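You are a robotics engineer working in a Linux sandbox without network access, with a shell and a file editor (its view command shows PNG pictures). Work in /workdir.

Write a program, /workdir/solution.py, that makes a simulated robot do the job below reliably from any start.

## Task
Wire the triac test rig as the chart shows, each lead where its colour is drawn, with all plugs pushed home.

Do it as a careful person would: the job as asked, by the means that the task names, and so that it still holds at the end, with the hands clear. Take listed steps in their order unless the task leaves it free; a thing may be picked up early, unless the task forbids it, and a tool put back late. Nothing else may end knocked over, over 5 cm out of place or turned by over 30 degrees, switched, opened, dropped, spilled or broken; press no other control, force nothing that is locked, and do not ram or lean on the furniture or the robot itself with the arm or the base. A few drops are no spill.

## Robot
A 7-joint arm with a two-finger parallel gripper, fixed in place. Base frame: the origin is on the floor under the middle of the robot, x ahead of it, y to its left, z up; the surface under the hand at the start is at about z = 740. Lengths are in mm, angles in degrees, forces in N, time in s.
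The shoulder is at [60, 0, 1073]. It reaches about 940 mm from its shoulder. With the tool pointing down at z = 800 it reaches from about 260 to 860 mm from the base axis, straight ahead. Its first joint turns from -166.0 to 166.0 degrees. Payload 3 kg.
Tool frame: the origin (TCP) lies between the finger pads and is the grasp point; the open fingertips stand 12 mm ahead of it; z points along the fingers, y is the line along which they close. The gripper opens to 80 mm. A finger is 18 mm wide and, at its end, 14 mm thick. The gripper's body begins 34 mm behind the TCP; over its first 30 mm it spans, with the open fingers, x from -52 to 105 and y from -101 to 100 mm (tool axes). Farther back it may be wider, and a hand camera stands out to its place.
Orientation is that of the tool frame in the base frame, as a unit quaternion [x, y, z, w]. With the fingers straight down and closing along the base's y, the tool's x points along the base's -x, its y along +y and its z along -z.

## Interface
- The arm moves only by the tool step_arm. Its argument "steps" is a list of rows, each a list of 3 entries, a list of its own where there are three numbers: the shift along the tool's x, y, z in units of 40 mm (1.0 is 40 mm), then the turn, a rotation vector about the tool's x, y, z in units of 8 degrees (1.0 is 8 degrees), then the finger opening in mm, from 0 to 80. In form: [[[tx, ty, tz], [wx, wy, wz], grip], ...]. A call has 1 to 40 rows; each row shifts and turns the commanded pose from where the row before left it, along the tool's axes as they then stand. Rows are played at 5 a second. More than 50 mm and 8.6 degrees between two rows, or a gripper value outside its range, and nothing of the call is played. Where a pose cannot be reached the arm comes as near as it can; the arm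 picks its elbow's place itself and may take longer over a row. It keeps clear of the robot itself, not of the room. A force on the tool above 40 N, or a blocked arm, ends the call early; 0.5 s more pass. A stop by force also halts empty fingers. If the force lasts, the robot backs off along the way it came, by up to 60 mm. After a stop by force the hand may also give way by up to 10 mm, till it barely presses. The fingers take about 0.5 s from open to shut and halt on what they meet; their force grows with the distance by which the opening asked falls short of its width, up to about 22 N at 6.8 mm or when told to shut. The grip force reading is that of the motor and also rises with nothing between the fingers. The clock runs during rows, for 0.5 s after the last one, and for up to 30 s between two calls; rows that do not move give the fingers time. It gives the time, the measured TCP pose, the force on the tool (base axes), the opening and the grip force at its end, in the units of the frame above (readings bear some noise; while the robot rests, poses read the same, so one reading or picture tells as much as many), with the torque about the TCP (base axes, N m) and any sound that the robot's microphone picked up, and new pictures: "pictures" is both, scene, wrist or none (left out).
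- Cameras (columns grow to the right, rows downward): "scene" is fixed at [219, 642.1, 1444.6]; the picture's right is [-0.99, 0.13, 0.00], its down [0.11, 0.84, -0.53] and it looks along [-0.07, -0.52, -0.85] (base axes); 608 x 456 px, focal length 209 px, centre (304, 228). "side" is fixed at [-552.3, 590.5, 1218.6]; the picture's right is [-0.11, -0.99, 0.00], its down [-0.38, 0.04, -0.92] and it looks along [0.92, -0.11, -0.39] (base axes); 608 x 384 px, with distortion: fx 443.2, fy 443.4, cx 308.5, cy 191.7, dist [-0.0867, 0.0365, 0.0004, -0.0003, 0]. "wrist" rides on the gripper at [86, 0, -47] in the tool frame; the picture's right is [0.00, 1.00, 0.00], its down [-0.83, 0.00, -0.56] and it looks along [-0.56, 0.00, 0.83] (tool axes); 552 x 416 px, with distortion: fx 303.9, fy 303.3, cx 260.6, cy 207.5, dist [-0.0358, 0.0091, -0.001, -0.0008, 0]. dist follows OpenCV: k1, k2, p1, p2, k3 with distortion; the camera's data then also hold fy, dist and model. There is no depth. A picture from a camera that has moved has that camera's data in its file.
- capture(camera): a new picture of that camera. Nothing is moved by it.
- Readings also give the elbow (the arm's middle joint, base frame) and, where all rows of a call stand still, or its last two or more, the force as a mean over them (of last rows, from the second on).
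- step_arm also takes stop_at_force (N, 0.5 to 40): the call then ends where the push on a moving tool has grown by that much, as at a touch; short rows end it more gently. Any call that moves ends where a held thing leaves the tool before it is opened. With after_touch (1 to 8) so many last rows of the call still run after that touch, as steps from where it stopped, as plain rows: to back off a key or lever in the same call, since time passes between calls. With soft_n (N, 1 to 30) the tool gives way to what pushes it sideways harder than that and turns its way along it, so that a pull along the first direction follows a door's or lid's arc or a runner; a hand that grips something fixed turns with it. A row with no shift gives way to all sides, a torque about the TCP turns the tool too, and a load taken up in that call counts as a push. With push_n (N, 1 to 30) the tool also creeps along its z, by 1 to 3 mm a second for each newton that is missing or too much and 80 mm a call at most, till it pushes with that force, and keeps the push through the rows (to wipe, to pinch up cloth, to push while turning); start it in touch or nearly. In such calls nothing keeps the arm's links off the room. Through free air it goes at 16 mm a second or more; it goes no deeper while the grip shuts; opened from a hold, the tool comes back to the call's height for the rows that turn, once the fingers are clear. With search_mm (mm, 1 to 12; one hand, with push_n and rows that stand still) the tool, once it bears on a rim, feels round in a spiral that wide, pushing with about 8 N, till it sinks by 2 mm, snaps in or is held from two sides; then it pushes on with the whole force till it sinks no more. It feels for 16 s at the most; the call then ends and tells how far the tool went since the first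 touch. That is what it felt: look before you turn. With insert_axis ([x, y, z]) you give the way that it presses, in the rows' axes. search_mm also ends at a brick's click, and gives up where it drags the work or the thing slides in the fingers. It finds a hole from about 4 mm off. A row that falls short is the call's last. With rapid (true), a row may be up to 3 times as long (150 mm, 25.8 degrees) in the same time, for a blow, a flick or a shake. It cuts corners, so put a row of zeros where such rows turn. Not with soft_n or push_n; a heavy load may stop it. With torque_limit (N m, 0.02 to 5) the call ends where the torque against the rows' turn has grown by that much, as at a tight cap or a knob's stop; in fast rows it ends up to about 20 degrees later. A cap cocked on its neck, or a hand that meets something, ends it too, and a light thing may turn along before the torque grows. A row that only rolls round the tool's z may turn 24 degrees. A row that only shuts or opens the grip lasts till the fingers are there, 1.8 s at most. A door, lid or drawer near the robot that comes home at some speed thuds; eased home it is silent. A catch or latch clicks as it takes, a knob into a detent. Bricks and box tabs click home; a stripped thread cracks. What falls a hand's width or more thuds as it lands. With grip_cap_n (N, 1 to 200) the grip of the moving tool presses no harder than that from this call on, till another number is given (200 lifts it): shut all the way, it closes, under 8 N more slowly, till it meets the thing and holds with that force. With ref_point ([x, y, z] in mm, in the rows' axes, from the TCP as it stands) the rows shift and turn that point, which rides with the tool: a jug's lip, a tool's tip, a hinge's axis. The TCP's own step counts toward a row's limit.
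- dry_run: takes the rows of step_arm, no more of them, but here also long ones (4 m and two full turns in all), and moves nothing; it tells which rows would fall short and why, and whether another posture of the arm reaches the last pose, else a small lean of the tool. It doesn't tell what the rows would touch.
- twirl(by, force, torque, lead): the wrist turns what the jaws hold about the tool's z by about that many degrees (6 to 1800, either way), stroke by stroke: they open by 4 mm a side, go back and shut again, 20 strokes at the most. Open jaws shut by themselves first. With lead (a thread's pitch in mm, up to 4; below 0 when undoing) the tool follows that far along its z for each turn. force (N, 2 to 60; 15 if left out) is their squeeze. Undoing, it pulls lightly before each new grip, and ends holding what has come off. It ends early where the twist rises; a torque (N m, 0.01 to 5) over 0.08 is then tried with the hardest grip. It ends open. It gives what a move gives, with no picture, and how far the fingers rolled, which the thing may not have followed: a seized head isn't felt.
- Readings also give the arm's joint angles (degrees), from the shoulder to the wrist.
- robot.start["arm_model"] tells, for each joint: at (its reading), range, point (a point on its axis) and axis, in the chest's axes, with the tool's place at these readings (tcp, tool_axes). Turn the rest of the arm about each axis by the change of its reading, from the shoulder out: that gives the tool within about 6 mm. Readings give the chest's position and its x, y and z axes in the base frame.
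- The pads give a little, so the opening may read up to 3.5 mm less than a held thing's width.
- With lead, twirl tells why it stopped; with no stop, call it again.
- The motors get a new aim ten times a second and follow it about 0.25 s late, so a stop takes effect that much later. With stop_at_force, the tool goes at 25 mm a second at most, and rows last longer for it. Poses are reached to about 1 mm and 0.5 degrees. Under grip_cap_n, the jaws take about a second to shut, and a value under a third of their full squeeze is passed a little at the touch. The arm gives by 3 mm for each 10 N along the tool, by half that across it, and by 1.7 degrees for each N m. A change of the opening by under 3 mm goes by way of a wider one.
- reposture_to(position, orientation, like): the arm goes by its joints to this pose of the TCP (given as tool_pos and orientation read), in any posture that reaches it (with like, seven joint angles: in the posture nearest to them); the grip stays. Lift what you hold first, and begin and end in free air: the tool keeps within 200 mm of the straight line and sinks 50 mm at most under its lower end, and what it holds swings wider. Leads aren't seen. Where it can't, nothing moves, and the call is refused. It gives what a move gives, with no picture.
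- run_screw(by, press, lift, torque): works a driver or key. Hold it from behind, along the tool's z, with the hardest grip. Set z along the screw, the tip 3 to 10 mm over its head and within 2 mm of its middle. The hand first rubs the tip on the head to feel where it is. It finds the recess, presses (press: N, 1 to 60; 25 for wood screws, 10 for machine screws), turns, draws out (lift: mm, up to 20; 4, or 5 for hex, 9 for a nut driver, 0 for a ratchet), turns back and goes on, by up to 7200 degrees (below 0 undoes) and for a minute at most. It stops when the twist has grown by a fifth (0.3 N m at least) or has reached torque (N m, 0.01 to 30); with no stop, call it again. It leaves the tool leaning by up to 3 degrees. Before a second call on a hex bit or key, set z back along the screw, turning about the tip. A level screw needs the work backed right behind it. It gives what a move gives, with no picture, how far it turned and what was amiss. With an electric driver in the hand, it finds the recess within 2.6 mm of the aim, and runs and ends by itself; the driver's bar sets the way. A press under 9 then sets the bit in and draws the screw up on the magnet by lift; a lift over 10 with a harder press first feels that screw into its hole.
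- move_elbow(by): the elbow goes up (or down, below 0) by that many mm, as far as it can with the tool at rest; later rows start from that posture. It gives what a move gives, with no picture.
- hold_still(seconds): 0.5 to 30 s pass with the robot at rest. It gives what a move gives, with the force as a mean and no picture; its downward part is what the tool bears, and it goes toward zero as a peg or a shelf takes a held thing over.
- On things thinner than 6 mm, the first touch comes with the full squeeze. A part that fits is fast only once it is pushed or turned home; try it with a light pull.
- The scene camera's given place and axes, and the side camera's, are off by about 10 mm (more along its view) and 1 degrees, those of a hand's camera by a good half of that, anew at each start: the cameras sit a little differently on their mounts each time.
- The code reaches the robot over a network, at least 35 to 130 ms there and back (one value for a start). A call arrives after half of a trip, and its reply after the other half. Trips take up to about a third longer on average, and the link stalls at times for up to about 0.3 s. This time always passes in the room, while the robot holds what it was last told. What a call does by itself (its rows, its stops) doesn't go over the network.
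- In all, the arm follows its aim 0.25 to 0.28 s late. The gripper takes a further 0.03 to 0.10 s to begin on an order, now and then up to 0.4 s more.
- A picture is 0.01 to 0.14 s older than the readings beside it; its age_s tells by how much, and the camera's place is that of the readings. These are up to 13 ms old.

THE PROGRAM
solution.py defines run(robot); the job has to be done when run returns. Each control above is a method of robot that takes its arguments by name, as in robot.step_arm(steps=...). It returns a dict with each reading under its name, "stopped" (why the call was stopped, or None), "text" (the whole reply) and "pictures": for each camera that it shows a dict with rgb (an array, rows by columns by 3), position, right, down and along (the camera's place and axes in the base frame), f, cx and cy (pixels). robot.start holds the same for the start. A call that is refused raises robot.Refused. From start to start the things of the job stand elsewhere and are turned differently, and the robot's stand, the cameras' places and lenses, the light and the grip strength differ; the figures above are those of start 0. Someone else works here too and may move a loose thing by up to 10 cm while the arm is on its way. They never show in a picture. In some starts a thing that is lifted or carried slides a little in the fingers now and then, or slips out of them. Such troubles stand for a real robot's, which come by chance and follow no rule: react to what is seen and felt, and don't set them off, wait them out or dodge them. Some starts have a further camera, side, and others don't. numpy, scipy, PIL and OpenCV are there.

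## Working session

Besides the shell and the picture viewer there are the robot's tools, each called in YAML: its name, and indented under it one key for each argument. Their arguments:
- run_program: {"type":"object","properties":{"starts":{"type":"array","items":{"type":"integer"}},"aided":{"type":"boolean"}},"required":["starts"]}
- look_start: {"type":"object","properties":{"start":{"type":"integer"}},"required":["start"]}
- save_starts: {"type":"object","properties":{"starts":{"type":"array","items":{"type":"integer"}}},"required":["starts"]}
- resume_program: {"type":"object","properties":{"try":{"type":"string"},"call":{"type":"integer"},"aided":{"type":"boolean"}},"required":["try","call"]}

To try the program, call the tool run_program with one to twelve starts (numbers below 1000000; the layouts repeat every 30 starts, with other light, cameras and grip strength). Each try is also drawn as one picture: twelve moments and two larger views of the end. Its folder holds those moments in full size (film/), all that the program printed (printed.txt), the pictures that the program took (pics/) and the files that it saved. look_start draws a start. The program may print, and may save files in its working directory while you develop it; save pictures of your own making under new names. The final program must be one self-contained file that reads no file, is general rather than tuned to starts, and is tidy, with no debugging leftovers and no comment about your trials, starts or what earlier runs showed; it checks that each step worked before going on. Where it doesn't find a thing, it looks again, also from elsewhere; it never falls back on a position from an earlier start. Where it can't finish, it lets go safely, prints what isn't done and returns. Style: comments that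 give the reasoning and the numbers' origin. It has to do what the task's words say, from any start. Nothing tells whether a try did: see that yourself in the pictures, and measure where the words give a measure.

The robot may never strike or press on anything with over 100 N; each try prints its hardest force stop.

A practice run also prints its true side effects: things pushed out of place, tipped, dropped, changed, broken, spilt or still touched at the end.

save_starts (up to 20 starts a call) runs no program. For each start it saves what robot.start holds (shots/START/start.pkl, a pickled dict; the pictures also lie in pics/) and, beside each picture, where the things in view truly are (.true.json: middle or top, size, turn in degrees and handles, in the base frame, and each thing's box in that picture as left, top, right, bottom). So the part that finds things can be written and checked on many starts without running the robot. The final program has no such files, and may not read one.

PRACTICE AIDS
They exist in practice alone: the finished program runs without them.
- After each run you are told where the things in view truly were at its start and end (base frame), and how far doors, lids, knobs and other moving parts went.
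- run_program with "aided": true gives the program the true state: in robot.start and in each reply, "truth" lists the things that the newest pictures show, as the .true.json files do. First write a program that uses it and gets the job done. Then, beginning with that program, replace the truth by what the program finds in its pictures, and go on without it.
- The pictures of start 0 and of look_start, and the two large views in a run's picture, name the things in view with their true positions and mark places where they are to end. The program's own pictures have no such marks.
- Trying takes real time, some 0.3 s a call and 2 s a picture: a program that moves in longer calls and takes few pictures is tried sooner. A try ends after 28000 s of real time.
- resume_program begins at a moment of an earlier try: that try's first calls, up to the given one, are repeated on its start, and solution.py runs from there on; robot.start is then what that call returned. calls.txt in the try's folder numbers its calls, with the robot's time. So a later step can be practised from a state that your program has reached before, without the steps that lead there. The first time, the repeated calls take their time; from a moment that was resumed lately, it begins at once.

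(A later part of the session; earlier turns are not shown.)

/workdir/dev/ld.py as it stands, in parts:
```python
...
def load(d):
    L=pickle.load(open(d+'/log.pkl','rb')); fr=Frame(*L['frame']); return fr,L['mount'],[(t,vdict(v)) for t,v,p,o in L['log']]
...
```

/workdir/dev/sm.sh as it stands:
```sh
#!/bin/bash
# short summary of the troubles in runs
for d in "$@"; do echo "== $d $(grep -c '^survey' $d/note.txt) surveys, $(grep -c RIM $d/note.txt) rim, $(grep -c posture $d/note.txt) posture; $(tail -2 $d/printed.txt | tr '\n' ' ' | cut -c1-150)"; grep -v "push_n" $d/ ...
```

run_program:
  starts: [135,136,139,140,144,145,150,151,152,153,154,155]

```text
start 135: the program ran to its end; ended at 730 s after 360 calls; force stops 0; side effects: none; picture: runs/025_start135/film.png
truly, at the start (base frame, mm): red lead middle [447.0, 439.0, 744.0]; red plug middle [549.0, 409.0, 746.0], turned -116.0 degrees; red plug middle [530.0, 367.0, 746.0], turned -121.0 degrees; yellow lead middle [461.0, 203.0, 743.0]; yellow plug middle [589.0, 194.0, 746.0], turned -101.0 degrees; yellow plug middle [527.0, 149.0, 746.0], turned -95.0 degrees; blue lead middle [487.0, 496.0, 744.0]; blue plug middle [595.0, 515.0, 746.0], turned -93.0 degrees; blue plug middle [590.0, 468.0, 746.0], turned -95.0 degrees; black lead middle [500.0, 52.0, 743.0]; black plug middle [591.0, 109.0, 746.0], turned -71.0 degrees; black plug middle [607.0, 64.0, 746.0], turned -71.0 degrees; white lead middle [461.0, 241.0, 745.0]; white plug middle [546.0, 302.0, 746.0], turned -64.0 degrees; white plug middle [568.0, 265.0, 746.0], turned -71.0 degrees; orange lead middle [499.0, -120.0, 743.0]
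truly, at the end (base frame, mm): red lead middle [547.0, 439.0, 755.0]; red plug middle [650.0, 467.0, 774.0], turned -90.0 degrees; red plug middle [650.0, 401.0, 774.0], turned -90.0 degrees; yellow lead middle [563.0, 398.0, 773.0]; yellow plug middle [650.0, 295.0, 774.0], turned 90.0 degrees; yellow plug middle [650.0, 507.0, 774.0], turned -90.0 degrees; blue lead middle [555.0, 225.0, 760.0]; blue plug middle [650.0, 189.0, 774.0], turned 90.0 degrees; blue plug middle [650.0, 255.0, 774.0], turned 90.0 degrees; black lead middle [562.0, 255.0, 756.0]; black plug middle [650.0, 361.0, 774.0], turned -90.0 degrees; black plug middle [650.0, 149.0, 774.0], turned -90.0 degrees; white lead middle [551.0, 35.0, 757.0]; white plug middle [650.0, 109.0, 774.0], turned -90.0 degrees; white plug middle [650.0, -37.0, 774.0], turned -90.0 degrees; orange lead middle [550.0, 33.0, 767.0]
Done: all twelve plugs were seen home in their sockets.
t 730.2

start 136: the program ran to its end; ended at 759 s after 379 calls; force stops 0; side effects: none; picture: runs/025_start136/film.png
truly, at the start (base frame, mm): red lead middle [153.0, 592.0, 744.0]; red plug middle [227.0, 676.0, 746.0], turned -52.0 degrees; red plug middle [254.0, 627.0, 749.0], turned -56.0 degrees; yellow lead middle [349.0, 462.0, 743.0]; yellow plug middle [415.0, 547.0, 746.0], turned -51.0 degrees; yellow plug middle [445.0, 510.0, 746.0], turned -51.0 degrees; blue lead middle [82.0, 621.0, 743.0]; blue plug middle [132.0, 721.0, 746.0], turned -34.0 degrees; blue plug middle [158.0, 687.0, 746.0], turned -39.0 degrees; black lead middle [449.0, 377.0, 743.0]; black plug middle [483.0, 480.0, 746.0], turned -31.0 degrees; black plug middle [524.0, 455.0, 746.0], turned -31.0 degrees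; white lead middle [230.0, 583.0, 743.0]; white plug middle [313.0, 637.0, 746.0], turned -75.0 degrees; white plug middle [346.0, 596.0, 746.0], turned -73.0 degrees; orange lead middle [493.0, 277.0, 743.0]
truly, at the end (base frame, mm): red lead middle [222.0, 694.0, 755.0]; red plug middle [271.0, 790.0, 774.0], turned -45.0 degrees; red plug middle [317.0, 743.0, 774.0], turned -45.0 degrees; yellow lead middle [255.0, 681.0, 759.0]; yellow plug middle [242.0, 818.0, 774.0], turned -45.0 degrees; yellow plug middle [392.0, 668.0, 774.0], turned -45.0 degrees; blue lead middle [369.0, 545.0, 761.0]; blue plug middle [421.0, 640.0, 774.0], turned -45.0 degrees; blue plug middle [467.0, 593.0, 774.0], turned -45.0 degrees; black lead middle [363.0, 579.0, 762.0]; black plug middle [496.0, 565.0, 774.0], turned -48.0 degrees; black plug middle [346.0, 715.0, 774.0], turned -45.0 degrees; white lead middle [510.0, 413.0, 756.0]; white plug middle [524.0, 537.0, 774.0], turned -45.0 degrees; white plug middle [627.0, 433.0, 774.0], turned -45.0 degrees; orange lead middle [507.0, 408.0, 757.0]
Done: all twelve plugs were seen home in their sockets.
t 758.7

start 139: the program ran to its end; ended at 784 s after 390 calls; force stops 0; side effects: none; picture: runs/025_start139/film.png
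truly, at the start (base frame, mm): red lead middle [213.0, 629.0, 743.0]; red plug middle [278.0, 716.0, 746.0], turned -48.0 degrees; red plug middle [309.0, 679.0, 746.0], turned -50.0 degrees; yellow lead middle [332.0, 480.0, 744.0]; yellow plug middle [404.0, 560.0, 746.0], turned -55.0 degrees; yellow plug middle [432.0, 521.0, 746.0], turned -55.0 degrees; blue lead middle [103.0, 610.0, 743.0]; blue plug middle [150.0, 712.0, 746.0], turned -30.0 degrees; blue plug middle [181.0, 676.0, 746.0], turned -35.0 degrees; black lead middle [368.0, 386.0, 743.0]; black plug middle [447.0, 459.0, 746.0], turned -60.0 degrees; black plug middle [471.0, 417.0, 746.0], turned -60.0 degrees; white lead middle [318.0, 528.0, 743.0]; white plug middle [336.0, 632.0, 746.0], turned -24.0 degrees; white plug middle [382.0, 617.0, 746.0], turned -22.0 degrees; orange lead middle [491.0, 345.0, 743.0]
truly, at the end (base frame, mm): red lead middle [222.0, 693.0, 756.0]; red plug middle [271.0, 790.0, 774.0], turned -45.0 degrees; red plug middle [317.0, 743.0, 774.0], turned -45.0 degrees; yellow lead middle [255.0, 682.0, 755.0]; yellow plug middle [242.0, 818.0, 774.0], turned -45.0 degrees; yellow plug middle [392.0, 668.0, 774.0], turned -45.0 degrees; blue lead middle [368.0, 547.0, 756.0]; blue plug middle [421.0, 640.0, 774.0], turned -45.0 degrees; blue plug middle [467.0, 593.0, 774.0], turned -45.0 degrees; black lead middle [356.0, 580.0, 757.0]; black plug middle [346.0, 715.0, 774.0], turned -45.0 degrees; black plug middle [496.0, 565.0, 774.0], turned -45.0 degrees; white lead middle [509.0, 413.0, 789.0]; white plug middle [524.0, 537.0, 774.0], turned -45.0 degrees; white plug middle [627.0, 433.0, 774.0], turned -45.0 degrees; orange lead middle [505.0, 410.0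, 757.0]
Done: all twelve plugs were seen home in their sockets.
t 784.3

start 140: the program ran to its end; ended at 788 s after 386 calls; force stops 0; side effects: none; picture: runs/025_start140/film.png
truly, at the start (base frame, mm): red lead middle [63.0, 540.0, 743.0]; red plug middle [120.0, 632.0, 746.0], turned -45.0 degrees; red plug middle [154.0, 598.0, 746.0], turned -45.0 degrees; yellow lead middle [230.0, 484.0, 744.0]; yellow plug middle [322.0, 531.0, 746.0], turned -79.0 degrees; yellow plug middle [343.0, 484.0, 746.0], turned -75.0 degrees; blue lead middle [-27.0, 571.0, 743.0]; blue plug middle [14.0, 670.0, 746.0], turned -36.0 degrees; blue plug middle [53.0, 643.0, 746.0], turned -36.0 degrees; black lead middle [280.0, 359.0, 743.0]; black plug middle [353.0, 439.0, 746.0], turned -55.0 degrees; black plug middle [380.0, 399.0, 746.0], turned -55.0 degrees; white lead middle [214.0, 449.0, 745.0]; white plug middle [205.0, 556.0, 746.0], turned -9.0 degrees; white plug middle [262.0, 549.0, 746.0], turned -12.0 degrees; orange lead middle [413.0, 244.0, 743.0]
truly, at the end (base frame, mm): red lead middle [117.0, 657.0, 756.0]; red plug middle [165.0, 754.0, 774.0], turned -45.0 degrees; red plug middle [211.0, 708.0, 774.0], turned -45.0 degrees; yellow lead middle [151.0, 646.0, 760.0]; yellow plug middle [286.0, 633.0, 774.0], turned 135.0 degrees; yellow plug middle [136.0, 783.0, 774.0], turned -45.0 degrees; blue lead middle [261.0, 513.0, 757.0]; blue plug middle [315.0, 605.0, 774.0], turned -45.0 degrees; blue plug middle [361.0, 558.0, 774.0], turned -45.0 degrees; black lead middle [250.0, 544.0, 758.0]; black plug middle [240.0, 679.0, 774.0], turned -45.0 degrees; black plug middle [390.0, 530.0, 774.0], turned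 -45.0 degrees; white lead middle [406.0, 376.0, 766.0]; white plug middle [521.0, 398.0, 774.0], turned 135.0 degrees; white plug middle [418.0, 501.0, 774.0], turned -45.0 degrees; orange lead middle [400.0, 375.0, 756.0]
Done: all twelve plugs were seen home in their sockets.
t 787.8

start 144: the program ran to its end; ended at 715 s after 348 calls; force stops 0; side effects: none; picture: runs/025_start144/film.png
truly, at the start (base frame, mm): red lead middle [57.0, 389.0, 742.0]; red plug middle [131.0, 468.0, 746.0], turned -56.0 degrees; red plug middle [158.0, 428.0, 746.0], turned -56.0 degrees; yellow lead middle [242.0, 312.0, 745.0]; yellow plug middle [267.0, 414.0, 746.0], turned -31.0 degrees; yellow plug middle [311.0, 397.0, 746.0], turned -34.0 degrees; blue lead middle [-16.0, 605.0, 743.0]; blue plug middle [86.0, 640.0, 746.0], turned -85.0 degrees; blue plug middle [90.0, 592.0, 746.0], turned -85.0 degrees; black lead middle [264.0, 305.0, 744.0]; black plug middle [354.0, 366.0, 746.0], turned -72.0 degrees; black plug middle [370.0, 320.0, 746.0], turned -67.0 degrees; white lead middle [138.0, 483.0, 743.0]; white plug middle [205.0, 568.0, 746.0], turned -51.0 degrees; white plug middle [235.0, 530.0, 746.0], turned -51.0 degrees; orange lead middle [379.0, 267.0, 743.0]
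truly, at the end (base frame, mm): red lead middle [119.0, 585.0, 757.0]; red plug middle [165.0, 684.0, 774.0], turned -45.0 degrees; red plug middle [211.0, 637.0, 774.0], turned -45.0 degrees; yellow lead middle [150.0, 574.0, 756.0]; yellow plug middle [136.0, 712.0, 774.0], turned -45.0 degrees; yellow plug middle [286.0, 562.0, 774.0], turned -45.0 degrees; blue lead middle [266.0, 445.0, 763.0]; blue plug middle [361.0, 487.0, 774.0], turned -45.0 degrees; blue plug middle [315.0, 534.0, 774.0], turned 134.0 degrees; black lead middle [250.0, 471.0, 771.0]; black plug middle [240.0, 609.0, 774.0], turned -45.0 degrees; black plug middle [390.0, 459.0, 774.0], turned -45.0 degrees; white lead middle [401.0, 308.0, 786.0]; white plug middle [418.0, 431.0, 774.0], turned -45.0 degrees; white plug middle [521.0, 327.0, 774.0], turned -45.0 degrees; orange lead middle [400.0, 304.0, 756.0]
Done: all twelve plugs were seen home in their sockets.
t 714.5

start 145: the program ran to its end; ended at 1044 s after 532 calls; force stops 0; side effects: none; picture: runs/025_start145/film.png
truly, at the start (base frame, mm): red lead middle [80.0, 553.0, 743.0]; red plug middle [117.0, 648.0, 746.0], turned -44.0 degrees; red plug middle [152.0, 615.0, 746.0], turned -44.0 degrees; yellow lead middle [202.0, 407.0, 743.0]; yellow plug middle [273.0, 488.0, 746.0], turned -54.0 degrees; yellow plug middle [301.0, 449.0, 746.0], turned -54.0 degrees; blue lead middle [6.0, 501.0, 742.0]; blue plug middle [62.0, 593.0, 746.0], turned -45.0 degrees; blue plug middle [96.0, 559.0, 746.0], turned -44.0 degrees; black lead middle [345.0, 367.0, 743.0]; black plug middle [398.0, 461.0, 746.0], turned -43.0 degrees; black plug middle [433.0, 429.0, 746.0], turned -43.0 degrees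; white lead middle [145.0, 491.0, 743.0]; white plug middle [207.0, 579.0, 746.0], turned -48.0 degrees; white plug middle [239.0, 543.0, 746.0], turned -48.0 degrees; orange lead middle [394.0, 305.0, 743.0]
truly, at the end (base frame, mm): red lead middle [116.0, 671.0, 763.0]; red plug middle [211.0, 708.0, 774.0], turned -45.0 degrees; red plug middle [165.0, 755.0, 774.0], turned 135.0 degrees; yellow lead middle [154.0, 646.0, 770.0]; yellow plug middle [286.0, 633.0, 774.0], turned 135.0 degrees; yellow plug middle [136.0, 783.0, 774.0], turned -45.0 degrees; blue lead middle [261.0, 525.0, 765.0]; blue plug middle [361.0, 558.0, 774.0], turned 136.0 degrees; blue plug middle [315.0, 605.0, 774.0], turned -45.0 degrees; black lead middle [251.0, 543.0, 757.0]; black plug middle [240.0, 680.0, 774.0], turned -45.0 degrees; black plug middle [390.0, 530.0, 774.0], turned -45.0 degrees; white lead middle [401.0, 386.0, 763.0]; white plug middle [521.0, 398.0, 774.0], turned -45.0 degrees; white plug middle [418.0, 501.0, 774.0], turned 135.0 degrees; orange lead middle [401.0, 373.0, 758.0]
Done: all twelve plugs were seen home in their sockets.
t 1043.3

start 150: the program ran to its end; ended at 777 s after 397 calls; force stops 0; side effects: none; picture: runs/025_start150/film.png
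truly, at the start (base frame, mm): red lead middle [111.0, 553.0, 744.0]; red plug middle [153.0, 654.0, 746.0], turned -33.0 degrees; red plug middle [190.0, 623.0, 746.0], turned -34.0 degrees; yellow lead middle [230.0, 419.0, 743.0]; yellow plug middle [300.0, 500.0, 746.0], turned -54.0 degrees; yellow plug middle [329.0, 461.0, 746.0], turned -54.0 degrees; blue lead middle [21.0, 655.0, 743.0]; blue plug middle [69.0, 751.0, 746.0], turned -40.0 degrees; blue plug middle [106.0, 721.0, 746.0], turned -40.0 degrees; black lead middle [340.0, 357.0, 744.0]; black plug middle [390.0, 451.0, 746.0], turned -41.0 degrees; black plug middle [427.0, 419.0, 746.0], turned -41.0 degrees; white lead middle [134.0, 528.0, 743.0]; white plug middle [231.0, 582.0, 746.0], turned -68.0 degrees; white plug middle [238.0, 531.0, 746.0], turned -72.0 degrees; orange lead middle [294.0, 276.0, 743.0]
truly, at the end (base frame, mm): red lead middle [111.0, 665.0, 755.0]; red plug middle [165.0, 754.0, 774.0], turned -45.0 degrees; red plug middle [211.0, 708.0, 774.0], turned -45.0 degrees; yellow lead middle [153.0, 645.0, 762.0]; yellow plug middle [286.0, 633.0, 774.0], turned 135.0 degrees; yellow plug middle [136.0, 783.0, 774.0], turned -45.0 degrees; blue lead middle [264.0, 510.0, 757.0]; blue plug middle [315.0, 605.0, 774.0], turned -45.0 degrees; blue plug middle [361.0, 558.0, 774.0], turned -45.0 degrees; black lead middle [259.0, 540.0, 758.0]; black plug middle [390.0, 530.0, 774.0], turned 135.0 degrees; black plug middle [240.0, 679.0, 774.0], turned -45.0 degrees; white lead middle [398.0, 381.0, 758.0]; white plug middle [418.0, 501.0, 774.0], turned -45.0 degrees; white plug middle [521.0, 398.0, 774.0], turned -45.0 degrees; orange lead middle [397.0, 377.0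, 756.0]
Done: all twelve plugs were seen home in their sockets.
t 777.2

start 151: the program ran to its end; ended at 1160 s after 573 calls; force stops 1, the hardest at 40 N; side effects: none; picture: runs/025_start151/film.png
truly, at the start (base frame, mm): red lead middle [425.0, 319.0, 743.0]; red plug middle [528.0, 351.0, 746.0], turned -86.0 degrees; red plug middle [532.0, 304.0, 746.0], turned -86.0 degrees; yellow lead middle [506.0, 148.0, 743.0]; yellow plug middle [612.0, 173.0, 746.0], turned -92.0 degrees; yellow plug middle [611.0, 125.0, 746.0], turned -92.0 degrees; blue lead middle [474.0, 484.0, 743.0]; blue plug middle [572.0, 440.0, 746.0], turned -127.0 degrees; blue plug middle [543.0, 402.0, 746.0], turned -127.0 degrees; black lead middle [510.0, 20.0, 743.0]; black plug middle [613.0, 51.0, 746.0], turned -86.0 degrees; black plug middle [616.0, 3.0, 746.0], turned -86.0 degrees; white lead middle [406.0, 228.0, 743.0]; white plug middle [514.0, 231.0, 746.0], turned -101.0 degrees; white plug middle [504.0, 184.0, 746.0], turned -101.0 degrees; orange lead middle [536.0, -133.0, 743.0]
truly, at the end (base frame, mm): red lead middle [548.0, 384.0, 754.0]; red plug middle [650.0, 417.0, 774.0], turned -90.0 degrees; red plug middle [650.0, 351.0, 774.0], turned -90.0 degrees; yellow lead middle [562.0, 351.0, 758.0]; yellow plug middle [650.0, 457.0, 774.0], turned -90.0 degrees; yellow plug middle [650.0, 245.0, 774.0], turned -90.0 degrees; blue lead middle [553.0, 203.0, 781.0]; blue plug middle [650.0, 205.0, 774.0], turned -90.0 degrees; blue plug middle [650.0, 139.0, 774.0], turned -90.0 degrees; black lead middle [562.0, 207.0, 758.0]; black plug middle [650.0, 311.0, 774.0], turned -90.0 degrees; black plug middle [650.0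, 99.0, 774.0], turned -90.0 degrees; white lead middle [552.0, -14.0, 756.0]; white plug middle [650.0, 59.0, 774.0], turned -90.0 degrees; white plug middle [650.0, -87.0, 774.0], turned -90.0 degrees; orange lead middle [548.0, -17.0, 758.0]
Done: all twelve plugs were seen home in their sockets.
t 1160.0

start 152: the program ran to its end; ended at 909 s after 468 calls; force stops 0; side effects: none; picture: runs/025_start152/film.png
truly, at the start (base frame, mm): red lead middle [79.0, 591.0, 744.0]; red plug middle [159.0, 663.0, 747.0], turned -62.0 degrees; red plug middle [182.0, 622.0, 746.0], turned -62.0 degrees; yellow lead middle [289.0, 455.0, 743.0]; yellow plug middle [345.0, 547.0, 746.0], turned -45.0 degrees; yellow plug middle [380.0, 514.0, 746.0], turned -45.0 degrees; blue lead middle [138.0, 640.0, 743.0]; blue plug middle [159.0, 746.0, 746.0], turned -24.0 degrees; blue plug middle [203.0, 726.0, 746.0], turned -24.0 degrees; black lead middle [306.0, 355.0, 743.0]; black plug middle [361.0, 448.0, 746.0], turned -43.0 degrees; black plug middle [396.0, 415.0, 746.0], turned -43.0 degrees; white lead middle [172.0, 493.0, 743.0]; white plug middle [244.0, 574.0, 746.0], turned -54.0 degrees; white plug middle [272.0, 535.0, 746.0], turned -54.0 degrees; orange lead middle [438.0, 324.0, 743.0]
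truly, at the end (base frame, mm): red lead middle [155.0, 689.0, 758.0]; red plug middle [200.0, 790.0, 774.0], turned -45.0 degrees; red plug middle [247.0, 743.0, 774.0], turned -45.0 degrees; yellow lead middle [186.0, 684.0, 763.0]; yellow plug middle [322.0, 668.0, 774.0], turned 135.0 degrees; yellow plug middle [172.0, 818.0, 774.0], turned -45.0 degrees; blue lead middle [303.0, 542.0, 756.0]; blue plug middle [350.0, 640.0, 774.0], turned -45.0 degrees; blue plug middle [397.0, 593.0, 774.0], turned -45.0 degrees; black lead middle [287.0, 580.0, 766.0]; black plug middle [425.0, 565.0, 774.0], turned -45.0 degrees; black plug middle [275.0, 715.0, 774.0], turned 134.0 degrees; white lead middle [434.0, 416.0, 759.0]; white plug middle [453.0, 537.0, 774.0], turned -45.0 degrees; white plug middle [556.0, 433.0, 774.0], turned -45.0 degrees; orange lead middle [433.0, 412.0, 756.0]
Done: all twelve plugs were seen home in their sockets.
t 908.5

start 153: the program ran to its end; ended at 1146 s after 1218 calls; force stops 0; side effects: none; picture: runs/025_start153/film.png
truly, at the start (base frame, mm): red lead middle [117.0, 526.0, 744.0]; red plug middle [148.0, 633.0, 746.0], turned -29.0 degrees; red plug middle [187.0, 604.0, 746.0], turned -30.0 degrees; yellow lead middle [193.0, 390.0, 743.0]; yellow plug middle [266.0, 470.0, 746.0], turned -55.0 degrees; yellow plug middle [293.0, 430.0, 746.0], turned -55.0 degrees; blue lead middle [-106.0, 594.0, 742.0]; blue plug middle [-4.0, 631.0, 746.0], turned -83.0 degrees; blue plug middle [2.0, 584.0, 746.0], turned -83.0 degrees; black lead middle [301.0, 317.0, 743.0]; black plug middle [337.0, 417.0, 746.0], turned -30.0 degrees; black plug middle [379.0, 393.0, 746.0], turned -30.0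 degrees; white lead middle [135.0, 451.0, 744.0]; white plug middle [189.0, 545.0, 746.0], turned -42.0 degrees; white plug middle [224.0, 512.0, 746.0], turned -44.0 degrees; orange lead middle [328.0, 195.0, 743.0]
truly, at the end (base frame, mm): red lead middle [117.0, 526.0, 744.0]; red plug middle [148.0, 633.0, 746.0], turned -29.0 degrees; red plug middle [187.0, 604.0, 746.0], turned -30.0 degrees; yellow lead middle [193.0, 390.0, 743.0]; yellow plug middle [266.0, 470.0, 746.0], turned -55.0 degrees; yellow plug middle [293.0, 430.0, 746.0], turned -55.0 degrees; blue lead middle [-106.0, 594.0, 742.0]; blue plug middle [-4.0, 631.0, 746.0], turned -83.0 degrees; blue plug middle [2.0, 584.0, 746.0], turned -83.0 degrees; black lead middle [301.0, 317.0, 743.0]; black plug middle [337.0, 417.0, 746.0], turned -30.0 degrees; black plug middle [379.0, 393.0, 746.0], turned -30.0 degrees; white lead middle [135.0, 451.0, 744.0]; white plug middle [189.0, 545.0, 746.0], turned -42.0 degrees; white plug middle [224.0, 512.0, 746.0], turned -44.0 degrees; orange lead middle [328.0, 195.0, 743.0]
Not done: the yellow plug of socket 1 is not plugged in.
Not done: the red plug of socket 2 is not plugged in.
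Not done: the red plug of socket 3 is not plugged in.
Not done: the black plug of socket 4 is not plugged in.
Not done: the yellow plug of socket 5 is not plugged in.
Not done: the blue plug of socket 6 is not plugged in.
Not done: the blue plug of socket 7 is not plugged in.
Not done: the black plug of socket 8 is not plugged in.
Not done: the white plug of socket 9 is not plugged in.
Not done: the orange plug of socket 10 is not plugged in.
Not done: the orange plug of socket 11 is not plugged in.
Not done: the white plug of socket 12 is not plugged in.
t 1146.3

start 154: the program ran to its end; ended at 822 s after 436 calls; force stops 0; side effects: none; picture: runs/025_start154/film.png
truly, at the start (base frame, mm): red lead middle [609.0, 271.0, 743.0]; red plug middle [720.0, 260.0, 746.0], turned -120.0 degrees; red plug middle [696.0, 218.0, 746.0], turned -120.0 degrees; yellow lead middle [644.0, 65.0, 743.0]; yellow plug middle [752.0, 55.0, 746.0], turned -106.0 degrees; yellow plug middle [737.0, 9.0, 746.0], turned -108.0 degrees; blue lead middle [559.0, 333.0, 743.0]; blue plug middle [665.0, 351.0, 746.0], turned -93.0 degrees; blue plug middle [662.0, 303.0, 746.0], turned -93.0 degrees; black lead middle [658.0, -96.0, 743.0]; black plug middle [756.0, -51.0, 746.0], turned -79.0 degrees; black plug middle [766.0, -98.0, 746.0], turned -79.0 degrees; white lead middle [654.0, 98.0, 745.0]; white plug middle [743.0, 148.0, 746.0], turned -78.0 degrees; white plug middle [764.0, 116.0, 746.0], turned -71.0 degrees; orange lead middle [563.0, -138.0, 744.0]
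truly, at the end (base frame, mm): red lead middle [700.0, 267.0, 756.0]; red plug middle [800.0, 317.0, 774.0], turned -90.0 degrees; red plug middle [800.0, 251.0, 774.0], turned -90.0 degrees; yellow lead middle [717.0, 256.0, 766.0]; yellow plug middle [800.0, 357.0, 774.0], turned -91.0 degrees; yellow plug middle [800.0, 145.0, 774.0], turned 90.0 degrees; blue lead middle [697.0, 75.0, 758.0]; blue plug middle [800.0, 105.0, 774.0], turned -90.0 degrees; blue plug middle [800.0, 39.0, 774.0], turned -90.0 degrees; black lead middle [712.0, 105.0, 756.0]; black plug middle [800.0, 211.0, 774.0], turned -90.0 degrees; black plug middle [800.0, -1.0, 774.0], turned -90.0 degrees; white lead middle [703.0, -120.0, 761.0]; white plug middle [800.0, -187.0, 774.0], turned 91.0 degrees; white plug middle [800.0, -41.0, 774.0], turned -90.0 degrees; orange lead middle [702.0, -117.0, 765.0]
Done: all twelve plugs were seen home in their sockets.
t 821.7

start 155: the program ran to its end; ended at 820 s after 404 calls; force stops 0; side effects: none; picture: runs/025_start155/film.png
truly, at the start (base frame, mm): red lead middle [154.0, 549.0, 743.0]; red plug middle [214.0, 639.0, 746.0], turned -46.0 degrees; red plug middle [247.0, 605.0, 746.0], turned -46.0 degrees; yellow lead middle [322.0, 447.0, 744.0]; yellow plug middle [390.0, 528.0, 746.0], turned -51.0 degrees; yellow plug middle [423.0, 491.0, 746.0], turned -55.0 degrees; blue lead middle [117.0, 675.0, 743.0]; blue plug middle [191.0, 754.0, 746.0], turned -56.0 degrees; blue plug middle [217.0, 714.0, 746.0], turned -56.0 degrees; black lead middle [388.0, 392.0, 743.0]; black plug middle [460.0, 472.0, 746.0], turned -55.0 degrees; black plug middle [487.0, 433.0, 746.0], turned -55.0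 degrees; white lead middle [258.0, 473.0, 744.0]; white plug middle [300.0, 578.0, 746.0], turned -32.0 degrees; white plug middle [327.0, 545.0, 746.0], turned -27.0 degrees; orange lead middle [447.0, 325.0, 743.0]
truly, at the end (base frame, mm): red lead middle [259.0, 677.0, 766.0]; red plug middle [318.0, 743.0, 774.0], turned -45.0 degrees; red plug middle [271.0, 790.0, 774.0], turned 135.0 degrees; yellow lead middle [260.0, 682.0, 760.0]; yellow plug middle [392.0, 668.0, 774.0], turned 135.0 degrees; yellow plug middle [242.0, 818.0, 774.0], turned -45.0 degrees; blue lead middle [372.0, 546.0, 768.0]; blue plug middle [467.0, 593.0, 774.0], turned -45.0 degrees; blue plug middle [421.0, 640.0, 774.0], turned 135.0 degrees; black lead middle [358.0, 581.0, 776.0]; black plug middle [496.0, 565.0, 774.0], turned -45.0 degrees; black plug middle [346.0, 715.0, 774.0], turned 135.0 degrees; white lead middle [505.0, 423.0, 769.0]; white plug middle [524.0, 537.0, 774.0], turned 135.0 degrees; white plug middle [627.0, 433.0, 774.0], turned -44.0 degrees; orange lead middle [504.0, 411.0, 755.0]
Done: all twelve plugs were seen home in their sockets.
t 820.4
```

```bash
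cd /workdir; head -30 runs/025_start153/note.txt | cut -c1-170; ls runs/025_start153 | head -12; W=120 bash dev/sm.sh runs/025_start151 runs/025_start145 runs/025_start152
```

```text
      t=3.4 [-153.4 -315.6  314.8] F[-1.5  0.2 -0.5] op 80.1 q[8, -90, 65, 132, 70, 103, 35] [] None ["out of reach, approached as far as the arm can: row 5 (row 5: the a
      t=14.4 [-140.4 -314.2  315.8] F[-0.4  0.5  1.1] op 80.1 q[3, -98, 62, 133, 75, 108, 28] [] None ["out of reach, approached as far as the arm can: row 1 (row 1: the 
      t=15.6 [-139.5 -299.3  307.4] F[0.9 0.4 0.2] op 80.1 q[2, -98, 64, 133, 76, 106, 24] [] None ["out of reach, approached as far as the arm can: row 1 (row 1: the arm
      t=17.0 [-137.5 -295.3  307. ] F[ 1.4 -0.4 -0.9] op 80.1 q[2, -98, 64, 133, 76, 106, 24] [] None ["out of reach, approached as far as the arm can: row 1 (row 1: the 
      t=18.2 [-137.5 -295.2  307. ] F[-0.  -0.3  0. ] op 80.1 q[2, -98, 64, 133, 76, 106, 24] [] None ["out of reach, approached as far as the arm can: row 1 (row 1: the 
      t=19.6 [-137.5 -295.1  307. ] F[-0.6  0.3 -0.2] op 80.1 q[2, -98, 64, 133, 76, 106, 24] [] None ["out of reach, approached as far as the arm can: row 1 (row 1: the 
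      t=20.9 [-137.5 -295.1  307. ] F[-0.2  0.2  0.6] op 80.1 q[2, -98, 64, 133, 76, 106, 24] [] None ["out of reach, approached as far as the arm can: row 1 (row 1: the 
      t=22.2 [-137.4 -295.2  307.1] F[-0.  -0.7  0.1] op 80.1 q[2, -98, 64, 133, 76, 106, 24] [] None ["out of reach, approached as far as the arm can: row 1 (row 1: the 
      t=23.5 [-137.4 -295.1  307.1] F[-1.1 -0.2  0.1] op 80.1 q[2, -98, 64, 133, 76, 106, 24] [] None ["out of reach, approached as far as the arm can: row 1 (row 1: the 
rig [298.7 567.3 738.9] -44.93 [-1.6 -3.1 -5.9 -0.2  0.3  0.1] 0.04 9
chart yrrkybbkwoow
  posture [  1.7 -98.2  64.1 133.   76.1 106.2  24.1] 98.37
      t=25.6 [-137.4 -295.1  307.1] F[-0.2 -0.9 -0.1] op 80.1 q[2, -98, 64, 133, 76, 106, 24] [] None ["out of reach, approached as far as the arm can: row 1 (row 1: the 
       -> [  1.7 -98.2  64.1 133.   76.1 106.2  24.1] 98.37 [-137.4 -295.1  307.1]
      t=27.1 [-137.4 -295.1  307.1] F[-0.6 -0.3  0.7] op 0.2 q[2, -98, 64, 133, 76, 106, 24] [] None ["out of reach, approached as far as the arm can: row 1 (row 1: the a
      t=28.5 [-137.4 -295.1  307.1] F[0.1 0.1 0.2] op 0.2 q[2, -98, 64, 133, 76, 106, 24] [] None ["out of reach, approached as far as the arm can: row 1 (row 1: the arm 
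survey t=28 blu(-268,-171,-37) blu(-230,-200,-37) red(-156,-62,15) red(-108,-56,14) whi(-66,-94,2) whi(-17,-93,-0) yel(40,-95,-11) yel(87,-104,-11) bla(129,-81,15) bla(17
    [pic 01 survey]
order ('red', 'yellow', 'black', 'orange', 'white', 'blue') {}
try [('red', array([-156.3,  -62.2]), 15), ('red', array([-108.5,  -55.5]), 14)]
  posture [  1.7 -98.2  64.1 133.   76.1 106.2  24.1] 98.37
      t=36.9 [-137.4 -295.1  307.1] F[-0.1 -0.2  0.3] op 0.2 q[2, -98, 64, 133, 76, 106, 24] [] None ["out of reach, approached as far as the arm can: row 1 (row 1: the a
       -> [  1.7 -98.2  64.1 133.   76.1 106.2  24.1] 98.37 [-137.4 -295.1  307.1]
      t=37.9 [-137.4 -295.1  307.1] F[-0.8 -0.4 -0.3] op 0.2 q[2, -98, 64, 133, 76, 106, 24] [] None ["out of reach, approached as far as the arm can: row 1 (row 1: the a
      t=39.6 [-137.4 -295.1  307.1] F[0.1 0.5 0.1] op 0.2 q[2, -98, 64, 133, 76, 106, 24] [] None ["out of reach, approached as far as the arm can: row 1 (row 1: the arm 
      t=41.0 [-137.4 -295.1  307.1] F[-0.1  0.3 -0.1] op 0.2 q[2, -98, 64, 133, 76, 106, 24] [] None ["out of reach, approached as far as the arm can: row 1 (row 1: the a
  seen Plug red [-156.4  -61.8    5.8] 14.41 -3.08 0.89 3
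  posture [  1.7 -98.2  64.1 133.   76.1 106.2  24.1] 98.37
      t=43.6 [-137.4 -295.1  307.1] F[ 0.4 -0.8  0.2] op 0.2 q[2, -98, 64, 133, 76, 106, 24] [] None ["out of reach, approached as far as the arm can: row 1 (row 1: the a
       -> [  1.7 -98.2  64.1 133.   76.1 106.2  24.1] 98.37 [-137.4 -295.1  307.1]
calls.txt
d01_survey.jpg
d01_survey.pkl
d02_grasp.jpg
d02_grasp.pkl
d03_check.jpg
d03_check.pkl
d04_survey.jpg
d04_survey.pkl
d05_grasp.jpg
d05_grasp.pkl
d06_check.jpg
== runs/025_start151 11 surveys, 5 rim, 4 posture; Done: all twelve plugs were seen home in their sockets. t 1160.0 
22: pushed [ 0.1 -27. -0.1] False [0.1 0.3 0.3] [ 0.3 0. -0.9]
24: put down [ 101. -150. 6.] 11.0
47: SECOND PUSH [-0.4 -6.9 -2.2]
48: pushed [-0.5 -5.9 -2.3] False [ 2.3 -1.2 3.2] [0.6 0. 0. ]
50: put down [-166. -150. 6.] 11.2
112: grasp None MOVE
114: grasp None MOVE
116:DRAW OUT black
120: t=688.0 [ 246.1 -173.9 11. ] F[ 0.6 -0.4 1.4] op 20.0 ['stop_at_force'] stopped in row 8: the force on the tool pas
124: put down [ 50. -225. 2.] 2.0
141: t=836.1 [-92. -97.8 74.1] F[ 4.9 2. -2.2] op 11.2 ['stop_at_force'] stopped in row 15: the force on the tool change
142: CARRY FAILED
143: put down back [ 5. -129.1 6. ] 11.2
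149:REFIT black
151: t=875.5 [ 88. -55. 41.5] F[ 0.5 -0.1 -0.2] op 11.1 [] None ['heard: pop']
167: grasp None MOVE
169:DRAW OUT orange
174: put down [ 250. -225. 2.] 2.4
== runs/025_start145 12 surveys, 2 rim, 3 posture; Done: all twelve plugs were seen home in their sockets. t 1043.3 
15: grasp None MOVE
23: grasp None MOVE
25:REFIT blue
27: t=150.7 [-20.3 -56.4 41. ] F[ 0.5 0.5 -1. ] op 11.3 [] None ['heard: pop']
32: grasp None MOVE
40: grasp along -4 skew 24 tilt 0 open 33 w 12 lift 4.3 cost 3.0 MOVE
47: put down [ 106. -180. 6.] 11.1
50: grasp None MOVE
97: pushed [ -5.1 -18.3 -0.5] False [ 1. -7.6 -1.8] [ 0.5 0. -0.5]
99: put down [ 106. -200. 6.] 11.1
125: grasp None MOVE
135: grasp None MOVE
137:REFIT yellow
139: t=743.4 [-271. -55.6 40.5] F[ 0.1 0.5 -0.7] op 10.8 [] None ['heard: pop']
== runs/025_start152 9 surveys, 1 rim, 1 posture; Done: all twelve plugs were seen home in their sockets. t 908.5 
61: grasp along 4 skew 36 tilt 0 open 40 w 12 lift 4.3 cost 6.5 MOVE
66: put down [-190. -150. 6.] 10.7
98: SECOND PUSH [-0.3 -8.5 -1.5]
99: pushed [-0.3 -8.3 -1.8] False [ 1.4 -0.8 1.1] [ 0.7 0. -0.5]
101: put down [ -88. -150. 6.] 11.4
127: grasp None MOVE
135: grasp None MOVE
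137:REFIT black
139: t=818.2 [ 86.5 -55.5 41.7] F[0.1 0.8 0.3] op 11.2 [] None ['heard: pop']
```

View /workdir/runs/025_start153/d01_survey.jpg

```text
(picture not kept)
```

```bash
cd /workdir; head -5 runs/025_start153/moves.txt | cut -c1-700; head -8 runs/025_start153/calls.txt; for d in runs/025_* runs/021_*; do echo $d $(head -1 $d/moves.txt | cut -c1-110); done; ls runs/025_start153/pics | head; cat runs/025_start153/pics/000_wrist.json
```

```text
      t=3.4 [-153.4 -315.6  314.8] F[-1.5  0.2 -0.5] op 80.1 q[8, -90, 65, 132, 70, 103, 35] [] None ["out of reach, approached as far as the arm can: row 5 (row 5: the arm would meet the robot's body; short by 39.0 mm and 5.0 degrees)"]
      t=14.4 [-140.4 -314.2  315.8] F[-0.4  0.5  1.1] op 80.1 q[3, -98, 62, 133, 75, 108, 28] [] None ["out of reach, approached as far as the arm can: row 1 (row 1: the arm would meet the robot's body; short by 12.0 mm and 1.0 degrees)"]
      t=15.6 [-139.5 -299.3  307.4] F[0.9 0.4 0.2] op 80.1 q[2, -98, 64, 133, 76, 106, 24] [] None ["out of reach, approached as far as the arm can: row 1 (row 1: the arm would meet the robot's body; short by 19.0 mm and 4.0 degrees)"]
      t=17.0 [-137.5 -295.3  307. ] F[ 1.4 -0.4 -0.9] op 80.1 q[2, -98, 64, 133, 76, 106, 24] [] None ["out of reach, approached as far as the arm can: row 1 (row 1: the arm would meet the robot's body; short by 36.0 mm and 3.0 degrees)"]
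      t=18.2 [-137.5 -295.2  307. ] F[-0.  -0.3  0. ] op 80.1 q[2, -98, 64, 133, 76, 106, 24] [] None ["out of reach, approached as far as the arm can: row 1 (row 1: the arm would meet the robot's body; short by 37.0 mm and 1.0 degrees)"]
1 3.4 s step_arm
2 3.6 s capture
3 14.4 s step_arm
4 14.5 s capture
5 15.6 s step_arm
6 15.8 s capture
7 17.0 s step_arm
8 17.1 s capture
runs/025_start135 t=4.2 [ 1.5 -170.7 219.9] F[1.2 0.5 0.3] op 79.9 q[2, -4, 32, 144, -16, 29, 56] [] None []
runs/025_start136 t=3.3 [ -0. -170.1 220.2] F[0.5 0.6 0.1] op 80.0 q[62, 8, 2, 131, -12, 28, 31] [] None []
runs/025_start139 t=3.3 [ 1.7 -171.3 220.7] F[ 0.8 -0.2 -0.6] op 80.0 q[69, 7, -7, 132, -8, 27, 25] [] None []
runs/025_start140 t=4.0 [ 0.1 -169.1 221.1] F[-0. 0.7 -0.2] op 80.0 q[65, -2, 8, 144, -17, 27, 45] [] None []
runs/025_start144 t=3.7 [ -0.1 -169.7 219.9] F[0.1 0.4 0.7] op 80.0 q[58, -15, 11, 158, -9, 23, 32] [] None []
runs/025_start145 t=3.3 [ -0.3 -170. 220.5] F[ 0.8 -0.4 0.3] op 80.3 q[56, -4, 16, 146, -13, 25, 38] [] None []
runs/025_start150 t=4.4 [ 1.7 -169.7 221.1] F[-0.8 0. 0.1] op 79.8 q[56, -2, 17, 143, -16, 27, 46] [] None []
runs/025_start151 t=2.5 [ -0.4 -166.9 220. ] F[ 0.2 -0.2 0.3] op 79.8 q[21, -6, 3, 149, -14, 24, 37] [] None []
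runs/025_start152 t=4.3 [ 0.1 -171.3 220.8] F[-0.1 -0. -0.1] op 80.0 q[43, 5, 27, 135, -18, 28, 40] [] None []
runs/025_start153 t=3.4 [-153.4 -315.6 314.8] F[-1.5 0.2 -0.5] op 80.1 q[8, -90, 65, 132, 70, 103, 35] [] None ["out of
runs/025_start154 t=4.8 [ -0.2 -169.6 218.8] F[-0.9 0.2 -0.4] op 80.1 q[28, 9, -18, 131, 1, 26, 10] [] None []
runs/025_start155 t=3.4 [ -0. -170.3 221.2] F[-1. -0.3 0.6] op 79.9 q[53, 7, 12, 132, -16, 28, 36] [] None []
runs/021_start122 t=3.6 [ 2. -171. 219.8] F[-0.6 0.3 -0.4] op 80.0 q[48, 3, 23, 138, -17, 27, 40] [] None []
runs/021_start123 t=2.8 [ -0.4 -170.7 220. ] F[-0.6 0.5 -0.7] op 80.0 q[74, -10, 3, 153, -17, 26, 46] [] None []
runs/021_start124 t=3.9 [ -0.3 -171.1 220.1] F[-0.5 0.4 -0.1] op 80.0 q[30, 6, -16, 134, -10, 27, 32] [] None []
runs/021_start125 t=3.4 [ -2.1 -173.9 219.6] F[0.1 0.6 0.7] op 79.8 q[38, 8, 28, 131, -21, 30, 44] [] None []
runs/021_start126 t=2.5 [ -1. -170.9 221.6] F[-0.3 0. -0.3] op 79.8 q[18, -19, 9, 161, -9, 24, 35] [] None []
runs/021_start127 t=3.5 [ 0.4 -171. 216. ] F[-0.4 0.3 0.1] op 79.7 q[21, -4, 37, 146, -8, 24, 30] [] None []
runs/021_start128 t=3.1 [ 0.1 -168.9 219.5] F[ 0.1 -0.5 0.6] op 80.0 q[36, -5, 49, 144, -15, 30, 62] [] None []
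runs/021_start129 t=2.9 [ -0.6 -169.6 218.7] F[-0.7 -0.6 -0.7] op 80.2 q[64, -2, 1, 144, -12, 25, 30] [] None []
runs/021_start130 t=3.7 [ -1.5 -171.2 220.9] F[ 0.1 -0.1 1.2] op 80.2 q[57, 4, 14, 136, -17, 28, 43] [] None []
runs/021_start131 t=3.5 [ -0.7 -170.5 218.8] F[ 0.6 -1. 0.4] op 79.9 q[46, -20, 33, 160, 4, 25, 36] [] None []
runs/021_start133 t=2.7 [ 0.7 -168.2 220.2] F[-0.4 0.2 0.2] op 80.3 q[71, 1, 10, 139, -20, 31, 59] [] None []
runs/021_start134 t=3.4 [ -0.5 -170.1 220.6] F[ 0.5 -0.7 0.2] op 79.7 q[56, -3, 21, 143, -18, 30, 57] [] None []
000_scene.json
000_scene.png
000_side.json
000_side.png
000_wrist.json
000_wrist.png
002_wrist.json
002_wrist.png
005_wrist.json
005_wrist.png
{"position": [-268.6, 448.6, 1166.0], "right": [-0.0015, 1.0, 0.0011], "down": [0.8266, 0.0006, 0.5627], "along": [0.5627, 0.0018, -0.8266], "f": 303.9, "cx": 260.6, "cy": 207.5, "fy": 303.3, "dist": [-0.0358, 0.0091, -0.001, -0.0008, 0], "model": "radial", "age_s": 0.025}
```

save_starts:
  starts: [153]

```text
shots/153: start.pkl, pics/000_scene.true.json, pics/000_wrist.true.json, pics/000_side.true.json
```

```bash
cd /workdir; python - <<'EOF'
import pickle,glob,numpy as np
np.set_printoptions(suppress=True,precision=1,linewidth=200)
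for s in list(range(30))+[153]:
    st=pickle.load(open(f'shots/{s}/start.pkl','rb'))
    print(s, st['tool_pos'], np.array(st['joint angles']), 'az %.0f'%np.degrees(np.arctan2(st['tool_pos'][1],st['tool_pos'][0]-60)), list(st['pictures']))
print(st['text'][:1500]); print(st['arm_model'])
EOF
python -c "
from PIL import Image
ims=[Image.open(f'/workdir/shots/153/pics/000_{c}.png') for c in ('scene','side','wrist')]
W=sum(i.width for i in ims); m=Image.new('RGB',(W,456)); x=0
for i in ims: m.paste(i,(x,0)); x+=i.width
m.save('/tmp/m.png')"
```

```text
0 [415.5, 257.9, 1083.0] [ 34.9 -19.2   1.  137.4   0.4  61.8  35.6] az 36 ['scene', 'wrist', 'side']
1 [386.7, 295.8, 1016.3] [ 41.  -14.3   1.2 143.1   0.4  51.2  41.9] az 42 ['scene', 'wrist', 'side']
2 [95.1, 461.2, 1030.5] [ 69.1 -12.2  16.2 138.1   4.2  53.7  82.4] az 86 ['scene', 'wrist', 'side']
3 [404.0, 269.0, 1106.0] [ 37.3 -20.8   0.7 135.4   0.3  65.4  37.8] az 38 ['scene', 'wrist', 'side']
4 [343.7, 405.9, 1084.0] [ 54.7  -9.5   0.3 127.4   0.1  62.   55. ] az 55 ['scene', 'wrist', 'side']
5 [408.3, 344.5, 1100.3] [ 43.9 -11.1   0.8 126.8   0.2  64.4  44.6] az 45 ['scene', 'wrist', 'side']
6 [208.8, 358.4, 1041.2] [ 65.5 -26.1   1.8 149.9   1.   56.2  66.6] az 67 ['scene', 'wrist', 'side']
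7 [-7.8, 484.7, 1018.7] [ 48.7  -9.5  48.4 134.    8.9  52.7  91.3] az 98 ['scene', 'wrist', 'side']
8 [243.2, 493.8, 1042.4] [ 68.6  -1.8   1.  125.1   0.   56.7  69.6] az 70 ['scene', 'wrist', 'side']
9 [208.1, 506.4, 1054.8] [ 73.6  -2.4   0.1 123.9   0.   58.5  73.7] az 74 ['scene', 'wrist', 'side']
10 [-56.2, 374.1, 1092.3] [ 84.3 -30.6  20.7 143.7  11.4  65.6  97.5] az 107 ['scene', 'wrist', 'side']
11 [-53.6, 446.3, 1021.9] [ 57.5 -16.2  45.6 138.8  14.3  53.5  93.3] az 104 ['scene', 'wrist', 'side']
12 [430.2, 84.3, 1115.4] [ 11.4 -31.8   1.2 143.1   0.7  68.7  12.2] az 13 ['scene', 'wrist', 'side']
13 [307.5, 371.8, 1008.9] [ 55.7 -12.6   0.6 142.6   0.2  50.   56.2] az 56 ['scene', 'wrist', 'side']
14 [-163.0, 457.0, 1117.8] [ 15.6 -68.4  66.8 115.9  60.1  99.7  72.5] az 116 ['scene', 'wrist', 'side']
15 [516.5, 30.6, 1063.0] [  2.3 -14.9   1.5 136.2   0.5  58.6   3.5] az 4 ['scene', 'wrist', 'side']
16 [134.9, 465.6, 1008.9] [ 76.7  -8.4   4.1 138.1   0.8  50.3  80.3] az 81 ['scene', 'wrist', 'side']
17 [69.6, 520.6, 1061.7] [ 74.   -4.1  14.7 124.7   1.2  59.3  88. ] az 89 ['scene', 'wrist', 'side']
18 [-82.4, 398.7, 1079.2] [ 90.  -23.1  18.3 140.3   8.   62.  103.1] az 110 ['scene', 'wrist', 'side']
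19 [384.1, 334.2, 1108.2] [ 44.1 -15.7   1.6 130.2   0.5  65.5  45.5] az 46 ['scene', 'wrist', 'side']
20 [26.8, 405.8, 1081.6] [ 64.8 -28.3  27.3 142.4  14.1  63.8  83. ] az 95 ['scene', 'wrist', 'side']
21 [162.1, 351.1, 1087.7] [ 72.9 -33.4   0.8 148.4   0.5  65.   73.3] az 74 ['scene', 'wrist', 'side']
22 [7.7, 409.3, 1055.8] [ 59.3 -27.8  35.8 144.   18.3  60.4  82.5] az 97 ['scene', 'wrist', 'side']
23 [371.9, 170.0, 1029.5] [ 28.  -31.8   0.6 156.1   0.4  55.7  28.3] az 29 ['scene', 'wrist', 'side']
24 [331.8, 448.5, 1061.4] [ 57.3  -3.3   1.5 124.    0.1  59.3  58.7] az 59 ['scene', 'wrist', 'side']
25 [506.2, 196.3, 1078.9] [ 23.3 -10.6   0.4 129.4   0.1  61.2  23.7] az 24 ['scene', 'wrist', 'side']
26 [142.8, 400.9, 1028.2] [ 78.1 -21.    0.3 147.5   0.1  53.4  78.3] az 78 ['scene', 'wrist', 'side']
27 [337.9, 381.3, 1106.5] [ 53.8 -14.5   0.1 129.3   0.   65.2  53.9] az 54 ['scene', 'wrist', 'side']
28 [197.3, 500.6, 1115.1] [ 73.7  -6.6   0.9 119.7   0.1  66.9  74.6] az 75 ['scene', 'wrist', 'side']
29 [241.2, 490.8, 1047.6] [ 69.3  -2.7   0.4 125.4   0.   57.3  69.7] az 70 ['scene', 'wrist', 'side']
153 [-183.3, 449.3, 1117.9] [ 17.6 -68.6  66.9 115.4  60.4  99.9  75. ] az 118 ['scene', 'wrist', 'side']
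time: 0.0
tool_pos: [-183.3, 449.3, 1117.9]
orientation: [-0.001, 1.0, 0.0, 0.0]
ft_force: [1.1, -0.2, -0.5]
ft_torque: [-0.02, -0.01, -0.02]
opening: 80.1
grip_force: 0.1
joint angles: [17.6, -68.6, 66.9, 115.4, 60.4, 99.9, 75.0]
elbow: [-231.5, -12.7, 1217.2]
chest position: [-0.2, 0.1, 1073.0]
chest axes: [[1.0, 0.0, 0.0], [0.0, 1.0, 0.0], [0.0, 0.0, 1.0]]
{'at': [17.58, -68.59, 66.95, 115.43, 60.42, 99.93, 75.03], 'range': [[-164.0, 164.0], [-99.0, 99.0], [-164.0, 164.0], [6.0, 174.0], [-164.0, 164.0], [-33.0, 179.0], [-209.0, 119.0]], 'point': [[60.0, 0.0, 0.0], [60.0, 0.0, 0.0], [-220.5, -88.8, 115.4], [-232.1, -12.9, 145.4], [-206.0, 364.3, 251.8], [-206.0, 364.3, 251.8], [-183.4, 449.3, 144.8]], 'axis': [[0.0, 0.0, 1.0], [-0.302, 0.9533, 0.0], [-0.8875, -0.2811, 0.3651], [-0.4385, 0.2719, -0.8566], [0.2533, 0.9519, 0.1724], [-0.9664, 0.2572, 0.0], [0.0, -0.0001, -1.0]], 'slides': [False, False, False, False, False, False, False], 'tcp': [-183.4, 449.3, 44.8], 'tool_axes': [[-1.0, -0.0012, 0.0], [-0.0012, 1.0, -0.0001], [0.0, -0.0001, -1.0]]}
```

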